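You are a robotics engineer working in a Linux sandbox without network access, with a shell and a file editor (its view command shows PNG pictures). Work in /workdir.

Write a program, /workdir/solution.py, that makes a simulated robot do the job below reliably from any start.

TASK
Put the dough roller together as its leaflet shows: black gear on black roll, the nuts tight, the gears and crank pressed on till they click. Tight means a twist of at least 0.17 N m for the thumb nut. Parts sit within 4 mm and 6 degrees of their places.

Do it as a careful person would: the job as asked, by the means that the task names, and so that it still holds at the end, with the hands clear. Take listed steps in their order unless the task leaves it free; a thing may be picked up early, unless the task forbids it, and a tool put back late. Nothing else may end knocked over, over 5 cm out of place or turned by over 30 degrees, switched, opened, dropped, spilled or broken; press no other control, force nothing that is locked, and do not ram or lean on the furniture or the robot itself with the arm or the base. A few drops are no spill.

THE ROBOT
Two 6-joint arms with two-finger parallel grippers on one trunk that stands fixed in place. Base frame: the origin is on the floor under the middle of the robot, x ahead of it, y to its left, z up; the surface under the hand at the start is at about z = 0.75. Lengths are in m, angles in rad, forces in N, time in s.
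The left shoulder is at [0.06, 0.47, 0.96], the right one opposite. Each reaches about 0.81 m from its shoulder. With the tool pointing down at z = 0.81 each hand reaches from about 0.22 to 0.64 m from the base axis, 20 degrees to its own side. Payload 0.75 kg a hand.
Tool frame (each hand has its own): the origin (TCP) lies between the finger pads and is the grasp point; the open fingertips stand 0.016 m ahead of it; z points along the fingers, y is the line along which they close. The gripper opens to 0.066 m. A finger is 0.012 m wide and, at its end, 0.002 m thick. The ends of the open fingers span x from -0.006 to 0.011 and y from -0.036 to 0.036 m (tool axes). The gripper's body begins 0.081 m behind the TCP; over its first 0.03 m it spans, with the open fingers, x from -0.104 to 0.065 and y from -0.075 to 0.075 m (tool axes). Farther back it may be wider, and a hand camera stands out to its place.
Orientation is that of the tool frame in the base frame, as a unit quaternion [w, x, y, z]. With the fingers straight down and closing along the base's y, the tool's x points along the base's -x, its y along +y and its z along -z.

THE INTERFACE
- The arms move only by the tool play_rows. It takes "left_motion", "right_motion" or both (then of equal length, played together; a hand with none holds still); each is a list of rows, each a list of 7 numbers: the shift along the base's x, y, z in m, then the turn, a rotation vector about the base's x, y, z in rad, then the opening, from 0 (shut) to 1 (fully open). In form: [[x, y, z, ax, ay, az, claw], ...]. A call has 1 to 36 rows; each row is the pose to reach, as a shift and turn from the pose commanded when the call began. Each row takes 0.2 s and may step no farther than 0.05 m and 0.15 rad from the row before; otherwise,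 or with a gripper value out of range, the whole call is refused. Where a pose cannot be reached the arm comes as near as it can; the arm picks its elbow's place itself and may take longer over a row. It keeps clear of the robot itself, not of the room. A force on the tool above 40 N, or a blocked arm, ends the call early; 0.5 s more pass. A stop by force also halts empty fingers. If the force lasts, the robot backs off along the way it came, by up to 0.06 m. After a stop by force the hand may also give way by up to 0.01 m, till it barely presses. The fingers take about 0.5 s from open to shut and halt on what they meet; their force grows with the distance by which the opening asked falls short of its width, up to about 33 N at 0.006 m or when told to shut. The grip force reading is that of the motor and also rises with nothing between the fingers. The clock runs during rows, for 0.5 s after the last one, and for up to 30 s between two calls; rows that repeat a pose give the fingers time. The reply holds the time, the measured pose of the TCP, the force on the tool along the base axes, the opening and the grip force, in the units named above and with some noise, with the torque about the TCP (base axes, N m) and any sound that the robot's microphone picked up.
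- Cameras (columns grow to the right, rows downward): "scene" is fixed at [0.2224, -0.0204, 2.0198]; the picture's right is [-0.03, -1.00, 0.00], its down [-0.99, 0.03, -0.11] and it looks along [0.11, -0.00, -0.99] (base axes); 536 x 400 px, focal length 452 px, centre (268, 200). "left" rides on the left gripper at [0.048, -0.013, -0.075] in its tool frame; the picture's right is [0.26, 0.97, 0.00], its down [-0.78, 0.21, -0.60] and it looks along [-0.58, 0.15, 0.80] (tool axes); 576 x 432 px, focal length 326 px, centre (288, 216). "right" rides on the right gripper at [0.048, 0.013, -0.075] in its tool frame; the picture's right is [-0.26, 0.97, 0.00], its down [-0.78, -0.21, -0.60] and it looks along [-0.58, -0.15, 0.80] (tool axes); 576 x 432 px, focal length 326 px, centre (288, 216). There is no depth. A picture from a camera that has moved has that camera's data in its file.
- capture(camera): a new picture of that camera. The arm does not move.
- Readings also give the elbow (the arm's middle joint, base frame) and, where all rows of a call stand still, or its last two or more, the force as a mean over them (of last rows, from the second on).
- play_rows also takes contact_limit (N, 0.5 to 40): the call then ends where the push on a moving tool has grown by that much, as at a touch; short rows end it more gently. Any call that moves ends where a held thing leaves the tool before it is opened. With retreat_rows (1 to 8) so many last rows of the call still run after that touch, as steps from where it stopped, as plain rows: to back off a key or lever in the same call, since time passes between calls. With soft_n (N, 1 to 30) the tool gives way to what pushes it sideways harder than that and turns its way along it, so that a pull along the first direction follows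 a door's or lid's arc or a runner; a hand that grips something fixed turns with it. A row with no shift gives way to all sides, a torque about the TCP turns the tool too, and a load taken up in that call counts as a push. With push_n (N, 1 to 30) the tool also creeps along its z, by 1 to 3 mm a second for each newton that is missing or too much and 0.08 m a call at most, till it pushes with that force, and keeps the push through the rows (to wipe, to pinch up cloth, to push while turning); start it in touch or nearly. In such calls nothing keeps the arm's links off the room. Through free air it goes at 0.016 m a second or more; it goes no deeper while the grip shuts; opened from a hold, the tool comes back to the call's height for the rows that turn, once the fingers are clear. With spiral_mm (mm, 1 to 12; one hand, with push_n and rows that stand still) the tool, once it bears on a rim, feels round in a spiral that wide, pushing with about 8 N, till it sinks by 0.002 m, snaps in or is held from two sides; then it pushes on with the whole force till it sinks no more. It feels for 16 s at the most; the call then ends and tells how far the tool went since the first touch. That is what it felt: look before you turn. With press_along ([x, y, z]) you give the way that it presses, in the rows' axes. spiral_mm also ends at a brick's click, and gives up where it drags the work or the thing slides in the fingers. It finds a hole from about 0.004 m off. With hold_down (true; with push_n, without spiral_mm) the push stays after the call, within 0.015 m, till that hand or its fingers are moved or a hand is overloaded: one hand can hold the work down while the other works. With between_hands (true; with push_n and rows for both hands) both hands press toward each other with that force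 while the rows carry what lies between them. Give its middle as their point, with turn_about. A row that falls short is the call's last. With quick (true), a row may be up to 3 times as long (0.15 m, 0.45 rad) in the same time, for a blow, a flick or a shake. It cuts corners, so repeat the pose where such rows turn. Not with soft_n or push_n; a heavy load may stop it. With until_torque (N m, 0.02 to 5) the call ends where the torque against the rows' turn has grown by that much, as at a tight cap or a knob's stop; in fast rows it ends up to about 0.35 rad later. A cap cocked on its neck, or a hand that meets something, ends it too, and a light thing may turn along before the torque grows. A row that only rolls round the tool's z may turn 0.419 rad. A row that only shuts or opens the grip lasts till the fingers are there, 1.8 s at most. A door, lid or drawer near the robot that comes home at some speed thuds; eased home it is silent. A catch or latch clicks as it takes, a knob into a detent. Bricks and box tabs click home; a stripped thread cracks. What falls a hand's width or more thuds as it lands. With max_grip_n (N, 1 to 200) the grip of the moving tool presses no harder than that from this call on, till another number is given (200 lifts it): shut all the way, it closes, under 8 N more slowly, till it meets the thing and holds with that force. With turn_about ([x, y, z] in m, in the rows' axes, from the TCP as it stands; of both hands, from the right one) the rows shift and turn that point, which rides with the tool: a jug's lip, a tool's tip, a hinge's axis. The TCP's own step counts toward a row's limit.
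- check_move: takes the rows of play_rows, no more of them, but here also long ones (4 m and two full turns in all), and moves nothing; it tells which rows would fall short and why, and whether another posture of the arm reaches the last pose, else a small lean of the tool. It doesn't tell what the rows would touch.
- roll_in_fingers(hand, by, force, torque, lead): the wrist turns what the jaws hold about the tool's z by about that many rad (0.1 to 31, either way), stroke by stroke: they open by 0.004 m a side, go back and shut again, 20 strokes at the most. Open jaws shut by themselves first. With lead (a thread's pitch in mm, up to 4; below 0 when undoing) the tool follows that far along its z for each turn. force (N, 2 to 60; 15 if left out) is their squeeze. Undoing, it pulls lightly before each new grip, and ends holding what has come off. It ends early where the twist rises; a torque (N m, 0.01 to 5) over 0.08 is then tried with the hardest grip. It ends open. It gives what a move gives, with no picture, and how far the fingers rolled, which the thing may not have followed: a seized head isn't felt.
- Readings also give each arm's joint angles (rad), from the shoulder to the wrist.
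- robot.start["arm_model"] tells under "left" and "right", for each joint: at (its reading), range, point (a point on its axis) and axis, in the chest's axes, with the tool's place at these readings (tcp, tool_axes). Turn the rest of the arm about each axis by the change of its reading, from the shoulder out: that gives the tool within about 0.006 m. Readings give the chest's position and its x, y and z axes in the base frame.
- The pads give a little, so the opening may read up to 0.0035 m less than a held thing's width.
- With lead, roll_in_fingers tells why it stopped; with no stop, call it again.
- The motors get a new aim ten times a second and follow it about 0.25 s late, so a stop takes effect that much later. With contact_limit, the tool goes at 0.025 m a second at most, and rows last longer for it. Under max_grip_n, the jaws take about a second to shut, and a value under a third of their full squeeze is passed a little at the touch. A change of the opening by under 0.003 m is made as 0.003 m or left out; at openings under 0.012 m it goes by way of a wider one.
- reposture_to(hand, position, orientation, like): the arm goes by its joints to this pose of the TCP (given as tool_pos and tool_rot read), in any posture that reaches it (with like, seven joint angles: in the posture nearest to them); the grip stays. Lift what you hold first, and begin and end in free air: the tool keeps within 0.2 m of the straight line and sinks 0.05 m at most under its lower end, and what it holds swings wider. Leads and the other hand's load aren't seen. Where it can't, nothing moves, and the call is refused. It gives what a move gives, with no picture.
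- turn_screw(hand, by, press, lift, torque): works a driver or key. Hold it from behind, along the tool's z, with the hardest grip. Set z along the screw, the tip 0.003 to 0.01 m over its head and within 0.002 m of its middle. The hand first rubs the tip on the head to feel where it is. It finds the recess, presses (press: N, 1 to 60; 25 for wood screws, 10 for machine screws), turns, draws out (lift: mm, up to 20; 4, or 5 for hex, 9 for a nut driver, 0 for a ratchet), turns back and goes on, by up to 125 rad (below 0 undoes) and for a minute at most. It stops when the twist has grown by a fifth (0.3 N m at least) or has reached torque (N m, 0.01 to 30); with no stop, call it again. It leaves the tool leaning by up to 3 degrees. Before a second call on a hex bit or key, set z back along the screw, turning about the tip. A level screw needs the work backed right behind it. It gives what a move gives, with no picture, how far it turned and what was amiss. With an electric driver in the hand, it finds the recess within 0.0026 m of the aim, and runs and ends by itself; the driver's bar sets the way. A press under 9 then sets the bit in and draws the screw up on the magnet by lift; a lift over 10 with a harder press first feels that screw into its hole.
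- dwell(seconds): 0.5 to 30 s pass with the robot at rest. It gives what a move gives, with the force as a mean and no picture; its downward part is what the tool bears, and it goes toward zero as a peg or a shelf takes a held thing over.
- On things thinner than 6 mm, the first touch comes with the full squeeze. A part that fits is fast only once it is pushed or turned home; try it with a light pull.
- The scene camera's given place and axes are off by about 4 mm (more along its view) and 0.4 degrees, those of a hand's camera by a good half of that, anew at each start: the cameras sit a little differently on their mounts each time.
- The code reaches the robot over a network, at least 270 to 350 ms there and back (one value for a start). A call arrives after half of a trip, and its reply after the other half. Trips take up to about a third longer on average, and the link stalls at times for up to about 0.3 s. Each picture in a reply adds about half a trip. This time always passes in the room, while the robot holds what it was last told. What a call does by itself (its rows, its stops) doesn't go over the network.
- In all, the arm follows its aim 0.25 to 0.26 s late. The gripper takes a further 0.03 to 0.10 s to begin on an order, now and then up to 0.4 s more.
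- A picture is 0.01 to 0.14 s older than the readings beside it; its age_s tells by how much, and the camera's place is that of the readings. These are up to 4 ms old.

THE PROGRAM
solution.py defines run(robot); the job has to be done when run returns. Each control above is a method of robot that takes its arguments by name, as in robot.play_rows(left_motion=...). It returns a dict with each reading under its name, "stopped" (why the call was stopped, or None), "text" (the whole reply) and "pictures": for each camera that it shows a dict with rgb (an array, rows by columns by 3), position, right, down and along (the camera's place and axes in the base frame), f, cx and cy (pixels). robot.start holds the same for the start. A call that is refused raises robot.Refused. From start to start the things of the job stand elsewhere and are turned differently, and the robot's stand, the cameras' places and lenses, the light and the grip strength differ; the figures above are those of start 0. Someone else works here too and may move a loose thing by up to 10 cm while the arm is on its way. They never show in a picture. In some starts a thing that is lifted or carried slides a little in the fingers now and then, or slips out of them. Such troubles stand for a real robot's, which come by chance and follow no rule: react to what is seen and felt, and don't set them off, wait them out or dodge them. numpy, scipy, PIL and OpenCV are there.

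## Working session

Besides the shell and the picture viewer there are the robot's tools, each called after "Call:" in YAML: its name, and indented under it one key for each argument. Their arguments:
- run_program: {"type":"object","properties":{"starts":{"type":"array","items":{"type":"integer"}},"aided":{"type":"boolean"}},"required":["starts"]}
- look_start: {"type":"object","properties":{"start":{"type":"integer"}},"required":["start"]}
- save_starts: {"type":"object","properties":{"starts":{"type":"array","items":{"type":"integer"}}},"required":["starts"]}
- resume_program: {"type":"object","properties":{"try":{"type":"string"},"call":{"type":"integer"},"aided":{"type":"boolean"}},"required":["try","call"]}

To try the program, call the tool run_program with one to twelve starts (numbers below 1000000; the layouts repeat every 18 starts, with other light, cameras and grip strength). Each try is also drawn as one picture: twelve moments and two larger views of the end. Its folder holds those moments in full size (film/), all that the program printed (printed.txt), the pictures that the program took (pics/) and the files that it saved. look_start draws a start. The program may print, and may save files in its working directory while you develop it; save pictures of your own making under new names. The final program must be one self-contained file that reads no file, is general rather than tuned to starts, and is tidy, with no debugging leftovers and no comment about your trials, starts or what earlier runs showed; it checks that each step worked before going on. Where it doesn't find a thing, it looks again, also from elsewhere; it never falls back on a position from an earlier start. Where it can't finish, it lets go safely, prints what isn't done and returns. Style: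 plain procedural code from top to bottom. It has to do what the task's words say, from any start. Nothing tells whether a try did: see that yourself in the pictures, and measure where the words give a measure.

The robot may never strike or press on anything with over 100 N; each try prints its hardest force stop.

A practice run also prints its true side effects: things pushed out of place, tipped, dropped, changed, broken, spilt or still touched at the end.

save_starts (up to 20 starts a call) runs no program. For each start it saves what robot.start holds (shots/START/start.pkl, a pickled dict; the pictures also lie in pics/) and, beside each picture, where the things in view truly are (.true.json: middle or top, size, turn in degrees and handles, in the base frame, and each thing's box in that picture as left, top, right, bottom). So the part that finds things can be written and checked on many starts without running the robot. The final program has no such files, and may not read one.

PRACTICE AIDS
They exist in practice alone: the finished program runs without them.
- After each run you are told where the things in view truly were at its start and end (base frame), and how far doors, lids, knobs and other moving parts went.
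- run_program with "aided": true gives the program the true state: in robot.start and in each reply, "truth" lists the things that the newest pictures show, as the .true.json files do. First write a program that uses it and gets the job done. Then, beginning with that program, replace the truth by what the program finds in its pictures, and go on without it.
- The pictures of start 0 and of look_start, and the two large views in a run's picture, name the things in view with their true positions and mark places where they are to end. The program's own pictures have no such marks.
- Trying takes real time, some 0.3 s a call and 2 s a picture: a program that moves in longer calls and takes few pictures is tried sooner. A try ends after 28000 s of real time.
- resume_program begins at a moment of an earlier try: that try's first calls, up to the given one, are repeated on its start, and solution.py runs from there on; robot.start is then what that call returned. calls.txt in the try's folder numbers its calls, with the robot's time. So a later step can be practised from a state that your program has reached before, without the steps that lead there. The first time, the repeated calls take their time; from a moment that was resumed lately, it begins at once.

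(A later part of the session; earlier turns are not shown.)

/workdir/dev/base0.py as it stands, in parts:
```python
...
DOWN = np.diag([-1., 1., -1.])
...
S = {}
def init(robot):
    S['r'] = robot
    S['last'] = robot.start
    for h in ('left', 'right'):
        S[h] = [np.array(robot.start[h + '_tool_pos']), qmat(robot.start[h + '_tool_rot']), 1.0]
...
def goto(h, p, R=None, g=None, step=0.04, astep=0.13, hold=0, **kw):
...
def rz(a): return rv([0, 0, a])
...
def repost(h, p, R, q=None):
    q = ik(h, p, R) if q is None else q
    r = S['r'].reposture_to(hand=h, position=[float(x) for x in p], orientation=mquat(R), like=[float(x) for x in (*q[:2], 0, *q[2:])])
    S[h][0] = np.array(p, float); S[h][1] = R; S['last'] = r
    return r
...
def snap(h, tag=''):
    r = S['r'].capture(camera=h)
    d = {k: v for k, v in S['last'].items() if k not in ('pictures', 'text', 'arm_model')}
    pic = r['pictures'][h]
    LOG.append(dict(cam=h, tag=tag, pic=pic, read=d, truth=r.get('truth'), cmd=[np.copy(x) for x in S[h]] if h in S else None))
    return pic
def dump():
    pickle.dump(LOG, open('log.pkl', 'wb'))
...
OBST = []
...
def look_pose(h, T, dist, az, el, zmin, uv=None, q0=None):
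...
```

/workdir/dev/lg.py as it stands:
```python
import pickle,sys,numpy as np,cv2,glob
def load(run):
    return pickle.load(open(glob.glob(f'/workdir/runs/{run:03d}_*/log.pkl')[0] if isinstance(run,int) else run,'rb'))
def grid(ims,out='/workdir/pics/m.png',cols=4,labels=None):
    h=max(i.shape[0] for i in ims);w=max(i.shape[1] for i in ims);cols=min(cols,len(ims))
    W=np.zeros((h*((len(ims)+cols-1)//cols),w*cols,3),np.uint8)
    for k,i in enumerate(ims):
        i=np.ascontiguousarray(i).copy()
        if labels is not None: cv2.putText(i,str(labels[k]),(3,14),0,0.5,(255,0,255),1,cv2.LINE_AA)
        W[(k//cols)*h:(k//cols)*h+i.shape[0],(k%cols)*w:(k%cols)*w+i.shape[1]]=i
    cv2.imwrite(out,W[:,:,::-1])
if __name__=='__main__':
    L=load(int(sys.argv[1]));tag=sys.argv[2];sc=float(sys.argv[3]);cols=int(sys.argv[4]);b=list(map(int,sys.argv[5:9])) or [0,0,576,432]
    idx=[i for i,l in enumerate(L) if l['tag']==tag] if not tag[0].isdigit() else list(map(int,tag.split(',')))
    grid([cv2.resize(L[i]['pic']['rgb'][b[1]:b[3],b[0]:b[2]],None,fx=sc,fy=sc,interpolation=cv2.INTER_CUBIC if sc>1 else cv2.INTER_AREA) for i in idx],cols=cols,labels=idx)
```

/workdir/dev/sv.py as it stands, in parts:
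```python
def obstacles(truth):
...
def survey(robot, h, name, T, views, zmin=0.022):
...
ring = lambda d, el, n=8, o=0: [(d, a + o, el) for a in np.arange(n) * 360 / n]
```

View /workdir/pics/m.png

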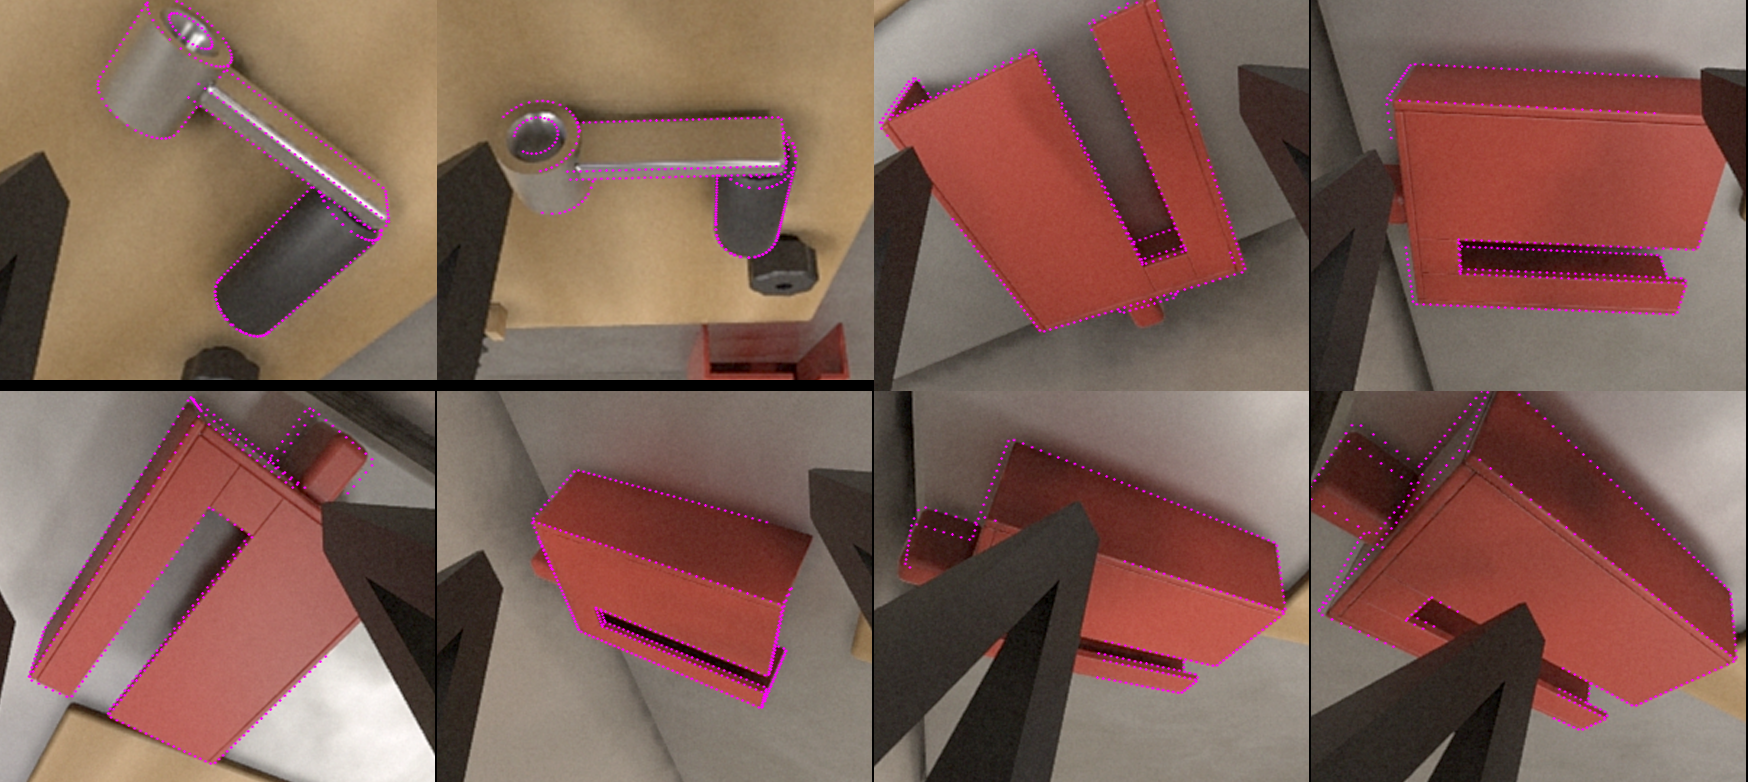

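```bash
cd /workdir
cat > dev/e1.py <<'E'
def run(robot):
    init(robot)
    tr = robot.start['truth']
    obstacles(tr)
    get = lambda n: [t for t in tr if t['name'] == n]
    repost('right', [0.25, -0.5, 1.1], DOWN)
    repost('left', [0.25, 0.5, 1.1], DOWN)
    snap('scene')
    F = np.array(get('roller frame')[0]['centre'])
    std = lambda d: [(d, 180, 89)] + ring(d, 55, 6) + ring(d, 25, 6, 30)
    survey(robot, 'left', 'frame', F, [(0.25, 180, 89)] + ring(0.25, 55, 4))
    for n in ('finger guard', 'feed chute'):
        survey(robot, 'left', n[:6].strip(), np.array(get(n)[0]['centre']), std(0.17), 0.03)
    repost('left', [0.25, 0.5, 1.1], DOWN)
    survey(robot, 'right', 'frame', F, [(0.25, 180, 89)] + ring(0.25, 55, 4))
    if F[1] > 0:
        survey(robot, 'right', 'nut', np.array([0.403, -0.546, 0.758]), [(0.12, 180, 89)] + ring(0.12, 55, 3) + ring(0.13, 25, 3, 30), 0.03)
        survey(robot, 'right', 'cover', np.array(get('gear cover')[0]['centre']) + [0, 0, 0.03], [(0.16, 180, 89)] + ring(0.17, 45, 4), 0.03)
    else:
        repost('right', [0.25, -0.5, 1.1], DOWN)
        OBST.clear()
        P = np.array([0.38, 0.0, 1.03])
        for g in (1.0, 0.0):
            for yaw in (0, 90):
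                R = rz(np.radians(yaw)) @ DOWN
                repost('left', P, R); goto('left', P, R, g, hold=3); snap('left', 'own')
                for az, el in ((-90, 0), (-130, -10), (-70, -25)):
                    b = look_pose('right', P + [0, 0, 0.05], 0.27, np.radians(az), np.radians(el), 0.12)
                    if b is None: continue
                    try: repost('right', b[1], b[2], b[3])
                    except robot.Refused as e: continue
                    S['last'] = robot.dwell(seconds=1); snap('right', 'grip')
        for g in (0.0, 0.25, 0.5, 0.75):
            goto('left', P, R, g, hold=3); snap('left', 'own')
    dump()
E
cat dev/base0.py dev/sv.py dev/e1.py > solution.py
```

```text
(no output)
```

Call:
run_program:
  starts: [2,15]
  aided: true

```text
start 2: the program ran to its end; ended at 154 s after 88 calls; force stops 0; side effects: none; picture: runs/008_start2/film.png
truly, at the start (base frame, m): roller frame middle [0.462, 0.05, 0.807], turned -88.0 degrees; flour catcher middle [0.623, -0.127, 0.764], turned -14.0 degrees; finger guard middle [0.671, 0.253, 0.752], turned -99.0 degrees; feed chute middle [0.563, 0.331, 0.803], turned -87.0 degrees; bearing block middle [0.303, -0.22, 0.771], turned -153.0 degrees; clamp bar middle [0.399, -0.25, 0.768], turned -73.0 degrees; bearing block middle [0.304, -0.066, 0.763], turned -55.0 degrees; clamp bar middle [0.373, -0.356, 0.768], turned -90.0 degrees; drive roll middle [0.315, 0.316, 0.779], turned -176.0 degrees; idler roll middle [0.376, 0.334, 0.779], turned -176.0 degrees; gear cover middle [0.293, -0.457, 0.814], turned 155.0 degrees; thumb nut middle [0.466, -0.372, 0.766], turned 117.0 degrees; thumb nut middle [0.403, -0.546, 0.758], turned -1.0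 degrees; thumb nut middle [0.663, -0.441, 0.758], turned -162.0 degrees; thumb nut middle [0.407, -0.133, 0.758], turned -23.0 degrees; white roll gear middle [0.444, -0.415, 0.775], turned -180.0 degrees
truly, at the end (base frame, m): roller frame middle [0.462, 0.05, 0.807], turned -88.0 degrees; flour catcher middle [0.623, -0.127, 0.764], turned -14.0 degrees; finger guard middle [0.671, 0.253, 0.752], turned -99.0 degrees; feed chute middle [0.563, 0.331, 0.803], turned -87.0 degrees; bearing block middle [0.303, -0.22, 0.771], turned -153.0 degrees; clamp bar middle [0.399, -0.25, 0.768], turned -73.0 degrees; bearing block middle [0.304, -0.066, 0.763], turned -55.0 degrees; clamp bar middle [0.373, -0.356, 0.768], turned -90.0 degrees; drive roll middle [0.315, 0.316, 0.779], turned -176.0 degrees; idler roll middle [0.376, 0.334, 0.779], turned -176.0 degrees; gear cover middle [0.293, -0.457, 0.814], turned 155.0 degrees; thumb nut middle [0.466, -0.372, 0.766], turned 117.0 degrees; thumb nut middle [0.403, -0.546, 0.758], turned -1.0 degrees; thumb nut middle [0.663, -0.441, 0.758], turned -162.0 degrees; thumb nut middle [0.407, -0.133, 0.758], turned -23.0 degrees; white roll gear middle [0.444, -0.415, 0.775], turned -180.0 degrees

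start 15: the program crashed; ended at 124 s after 69 calls; force stops 0; side effects: none; picture: runs/008_start15/film.png
truly, at the start (base frame, m): roller frame middle [0.46, -0.084, 0.807], turned -89.0 degrees; flour catcher middle [0.582, -0.305, 0.767], turned 79.0 degrees; finger guard middle [0.507, 0.229, 0.788], turned -88.0 degrees; feed chute middle [0.668, 0.228, 0.769], turned -6.0 degrees; bearing block middle [0.641, -0.084, 0.763], turned 56.0 degrees; clamp bar middle [0.311, -0.641, 0.764], turned -149.0 degrees; bearing block middle [0.462, -0.66, 0.763], turned 164.0 degrees; clamp bar middle [0.372, -0.441, 0.768], turned -90.0 degrees; drive roll middle [0.334, 0.224, 0.779], turned -178.0 degrees; idler roll middle [0.396, 0.24, 0.779], turned -178.0 degrees; gear cover middle [0.565, -0.674, 0.806], turned 49.0 degrees; thumb nut middle [0.443, -0.279, 0.766], turned 177.0 degrees; thumb nut middle [0.347, -0.363, 0.766], turned -57.0 degrees; thumb nut middle [0.694, -0.407, 0.758], turned -94.0 degrees; thumb nut middle [0.446, -0.373, 0.766], turned -143.0 degrees; white roll gear middle [0.442, -0.501, 0.775], turned -180.0 degrees
truly, at the end (base frame, m): roller frame middle [0.46, -0.084, 0.807], turned -89.0 degrees; flour catcher middle [0.582, -0.305, 0.767], turned 79.0 degrees; finger guard middle [0.507, 0.229, 0.788], turned -88.0 degrees; feed chute middle [0.668, 0.228, 0.769], turned -6.0 degrees; bearing block middle [0.641, -0.084, 0.763], turned 56.0 degrees; clamp bar middle [0.311, -0.641, 0.764], turned -149.0 degrees; bearing block middle [0.462, -0.66, 0.763], turned 164.0 degrees; clamp bar middle [0.372, -0.441, 0.768], turned -90.0 degrees; drive roll middle [0.334, 0.224, 0.779], turned -178.0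 degrees; idler roll middle [0.396, 0.24, 0.779], turned -178.0 degrees; gear cover middle [0.565, -0.674, 0.806], turned 49.0 degrees; thumb nut middle [0.443, -0.279, 0.766], turned 177.0 degrees; thumb nut middle [0.347, -0.363, 0.766], turned -57.0 degrees; thumb nut middle [0.694, -0.407, 0.758], turned -94.0 degrees; thumb nut middle [0.446, -0.373, 0.766], turned -143.0 degrees; white roll gear middle [0.442, -0.501, 0.775], turned -180.0 degrees
Traceback (most recent call last):
  File "solution.py", line 175, in run
    repost('left', P, R); goto('left', P, R, g, hold=3); snap('left', 'own')
    ~~~~~~^^^^^^^^^^^^^^
  File "solution.py", line 71, in repost
    r = S['r'].reposture_to(hand=h, position=[float(x) for x in p], orientation=mquat(R), like=[float(x) for x in (*q[:2], 0, *q[2:])])
                                                                                                                    ~^^^^
TypeError: 'NoneType' object is not subscriptable
```

```bash
cd /workdir; ls -la --time-style=full-iso runs/008*/ runs/009*/ | grep -E "log.pkl|solution.py|film.png"; python3 - <<'E'
import sys;sys.path.insert(0,'dev')
from lg import *
for r in (8,9):
  L=load(r);t=None
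  for i,l in enumerate(L):
    if l['tag']!=t: t=l['tag'];print(i,t,end='; ')
  print(len(L))
A,B=load(8),load(9)
ls=[l for l in A if l['tag']=='feed c']+[l for l in B if l['tag']=='finger']
grid([l['pic']['rgb'][70:350,130:440] for l in ls],cols=6,labels=[i for i,l in enumerate(A) if l['tag']=='feed c']+[i for i,l in enumerate(B) if l['tag']=='finger'])
E
```

```text
-rw-r--r--  1 agent agent 1484146 1970-01-01 00:00:00.000000000 +0000 film.png
-rw-r--r--  1 agent agent    8837 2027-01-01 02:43:15.180702118 +0000 solution.py
-rw-r--r--  1 agent agent  1452827 1970-01-01 00:00:00.000000000 +0000 film.png
-rw-r--r--  1 agent agent 16458718 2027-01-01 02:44:43.468079975 +0000 log.pkl
-rw-r--r--  1 agent agent     8837 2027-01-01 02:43:15.391147342 +0000 solution.py
0 ; 1 frame; 3 finger; 5 feed c; 11 frame; 13 nut; 17 cover; 22ls: cannot access 'runs/009*/': No such file or directory
Traceback (most recent call last):
  File "<stdin>", line 4, in <module>
  File "/workdir/dev/lg.py", line 3, in load
    return pickle.load(open(glob.glob(f'/workdir/runs/{run:03d}_*/log.pkl')[0] if isinstance(run,int) else run,'rb'))
                            ~~~~~~~~~~~~~~~~~~~~~~~~~~~~~~~~~~~~~~~~~~~~~~~^^^
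IndexError: list index out of range
```

View /workdir/pics/m.png

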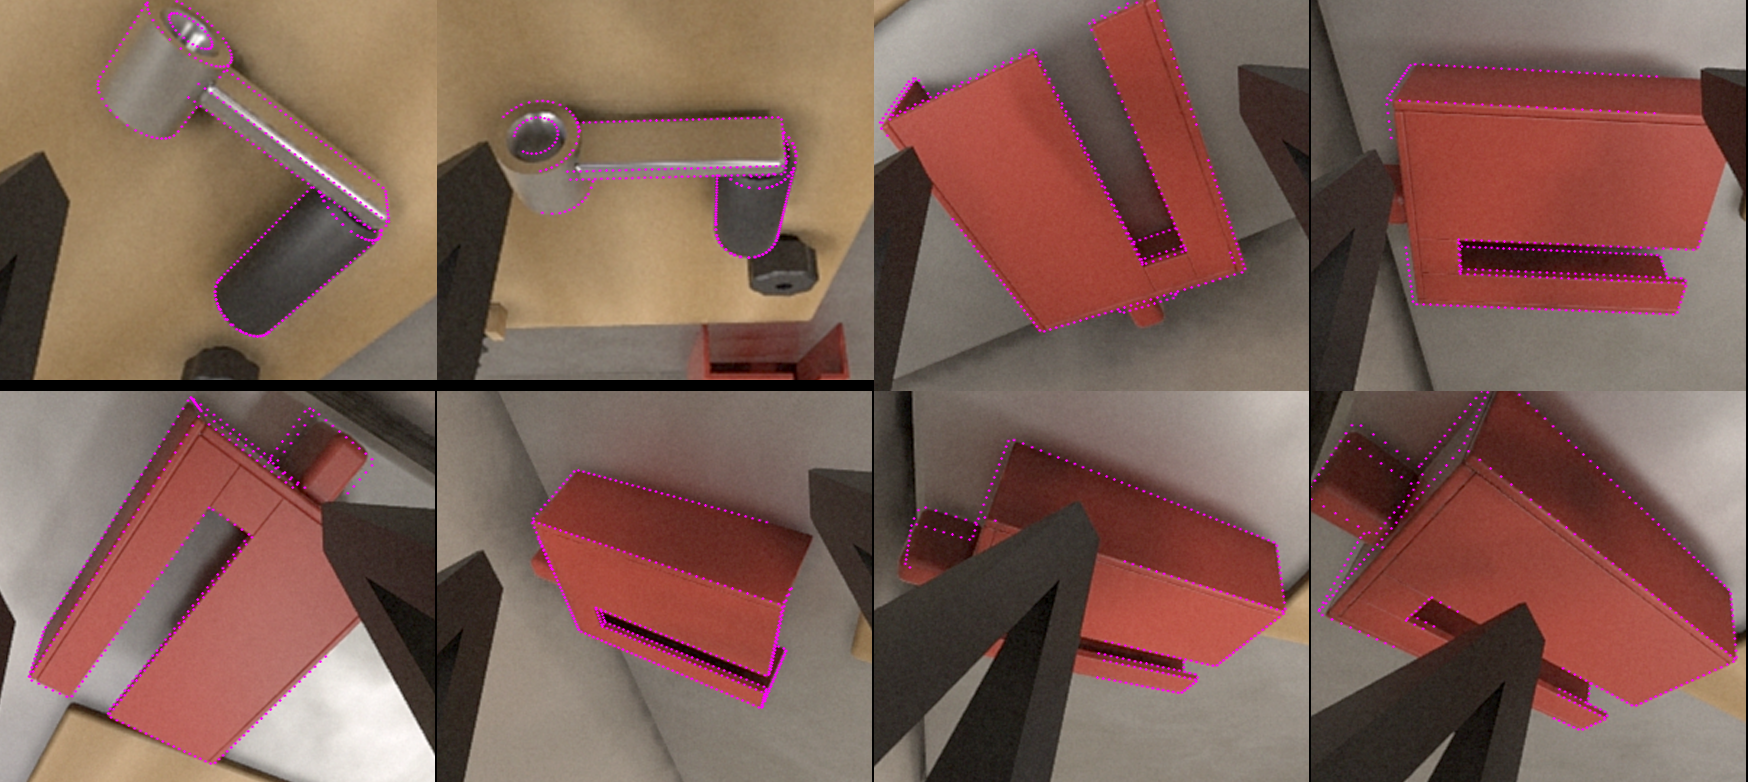

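```bash
cd /workdir && ls -la . dev src runs
```

```text
.:
total 84
drwxr-xr-x  8 agent agent  4096 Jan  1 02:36 .
drwxr-xr-x 22 root  root   4096 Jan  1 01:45 ..
drwxr-xr-x  2 agent agent  4096 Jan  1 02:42 dev
-rw-r--r--  1 agent agent   720 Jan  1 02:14 list_truth.py
-rw-r--r--  1 agent agent   498 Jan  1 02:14 list_truth2.py
drwxr-xr-x  2 agent agent  4096 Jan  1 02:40 pics
drwxr-xr-x 10 agent agent  4096 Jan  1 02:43 runs
drwxr-xr-x 20 agent agent  4096 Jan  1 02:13 shots
-rw-r--r--  1 agent agent  8837 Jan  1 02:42 solution.py
drwxr-xr-x  2 agent agent  4096 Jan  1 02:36 src
drwxr-xr-x  3 agent agent  4096 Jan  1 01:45 start0
-rw-r--r--  1 agent agent 26427 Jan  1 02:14 truth.txt

dev:
total 128
drwxr-xr-x 2 agent agent 4096 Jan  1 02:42 .
drwxr-xr-x 8 agent agent 4096 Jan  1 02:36 ..
-rw-r--r-- 1 agent agent 5370 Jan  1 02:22 base0.py
-rw-r--r-- 1 agent agent 1840 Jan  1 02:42 e1.py
-rw-r--r-- 1 agent agent 5714 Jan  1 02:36 f1.pkl
-rw-r--r-- 1 agent agent  910 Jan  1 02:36 f1.py
-rw-r--r-- 1 agent agent  668 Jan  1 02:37 f2.py
-rw-r--r-- 1 agent agent 7038 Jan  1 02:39 f3.pkl
-rw-r--r-- 1 agent agent 2115 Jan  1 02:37 f3.py
-rw-r--r-- 1 agent agent  837 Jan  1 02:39 f4.py
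-rw-r--r-- 1 agent agent 7053 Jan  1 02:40 f5.pkl
-rw-r--r-- 1 agent agent 2245 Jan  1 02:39 f5.py
-rw-r--r-- 1 agent agent 1202 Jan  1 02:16 k0.py
-rw-r--r-- 1 agent agent 1185 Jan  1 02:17 k1.py
-rw-r--r-- 1 agent agent 2024 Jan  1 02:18 k2.py
-rw-r--r-- 1 agent agent 1739 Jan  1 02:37 kin.py
-rw-r--r-- 1 agent agent 1046 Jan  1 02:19 leaf.py
-rw-r--r-- 1 agent agent 1119 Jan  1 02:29 lg.py
-rw-r--r-- 1 agent agent 7674 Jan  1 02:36 mfit.py
-rw-r--r-- 1 agent agent  930 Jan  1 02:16 mont.py
-rw-r--r-- 1 agent agent 1570 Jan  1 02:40 p0.py
-rw-r--r-- 1 agent agent 1065 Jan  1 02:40 p1.py
-rw-r--r-- 1 agent agent  968 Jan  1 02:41 p2.py
-rw-r--r-- 1 agent agent 1406 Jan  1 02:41 p3.py
-rw-r--r-- 1 agent agent  561 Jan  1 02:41 p4.py
-rw-r--r-- 1 agent agent 1243 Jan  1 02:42 p5.py
-rw-r--r-- 1 agent agent 1627 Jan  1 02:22 sv.py

runs:
total 40
drwxr-xr-x 10 agent agent 4096 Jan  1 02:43 .
drwxr-xr-x  8 agent agent 4096 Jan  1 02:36 ..
drwxr-xr-x  3 agent agent 4096 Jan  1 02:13 002_start1
drwxr-xr-x  4 agent agent 4096 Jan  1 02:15 003_start0
drwxr-xr-x  4 agent agent 4096 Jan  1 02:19 004_start0
drwxr-xr-x  4 agent agent 4096 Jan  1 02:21 005_start0
drwxr-xr-x  4 agent agent 4096 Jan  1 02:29 006_start0
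drwxr-xr-x  4 agent agent 4096 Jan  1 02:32 007_start15
drwxr-xr-x  4 agent agent 4096 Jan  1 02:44 008_start15
drwxr-xr-x  4 agent agent 4096 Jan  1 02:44 008_start2

src:
total 16
drwxr-xr-x 2 agent agent 4096 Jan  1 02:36 .
drwxr-xr-x 8 agent agent 4096 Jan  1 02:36 ..
-rw-r--r-- 1 agent agent 7864 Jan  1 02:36 10_geom.py
```

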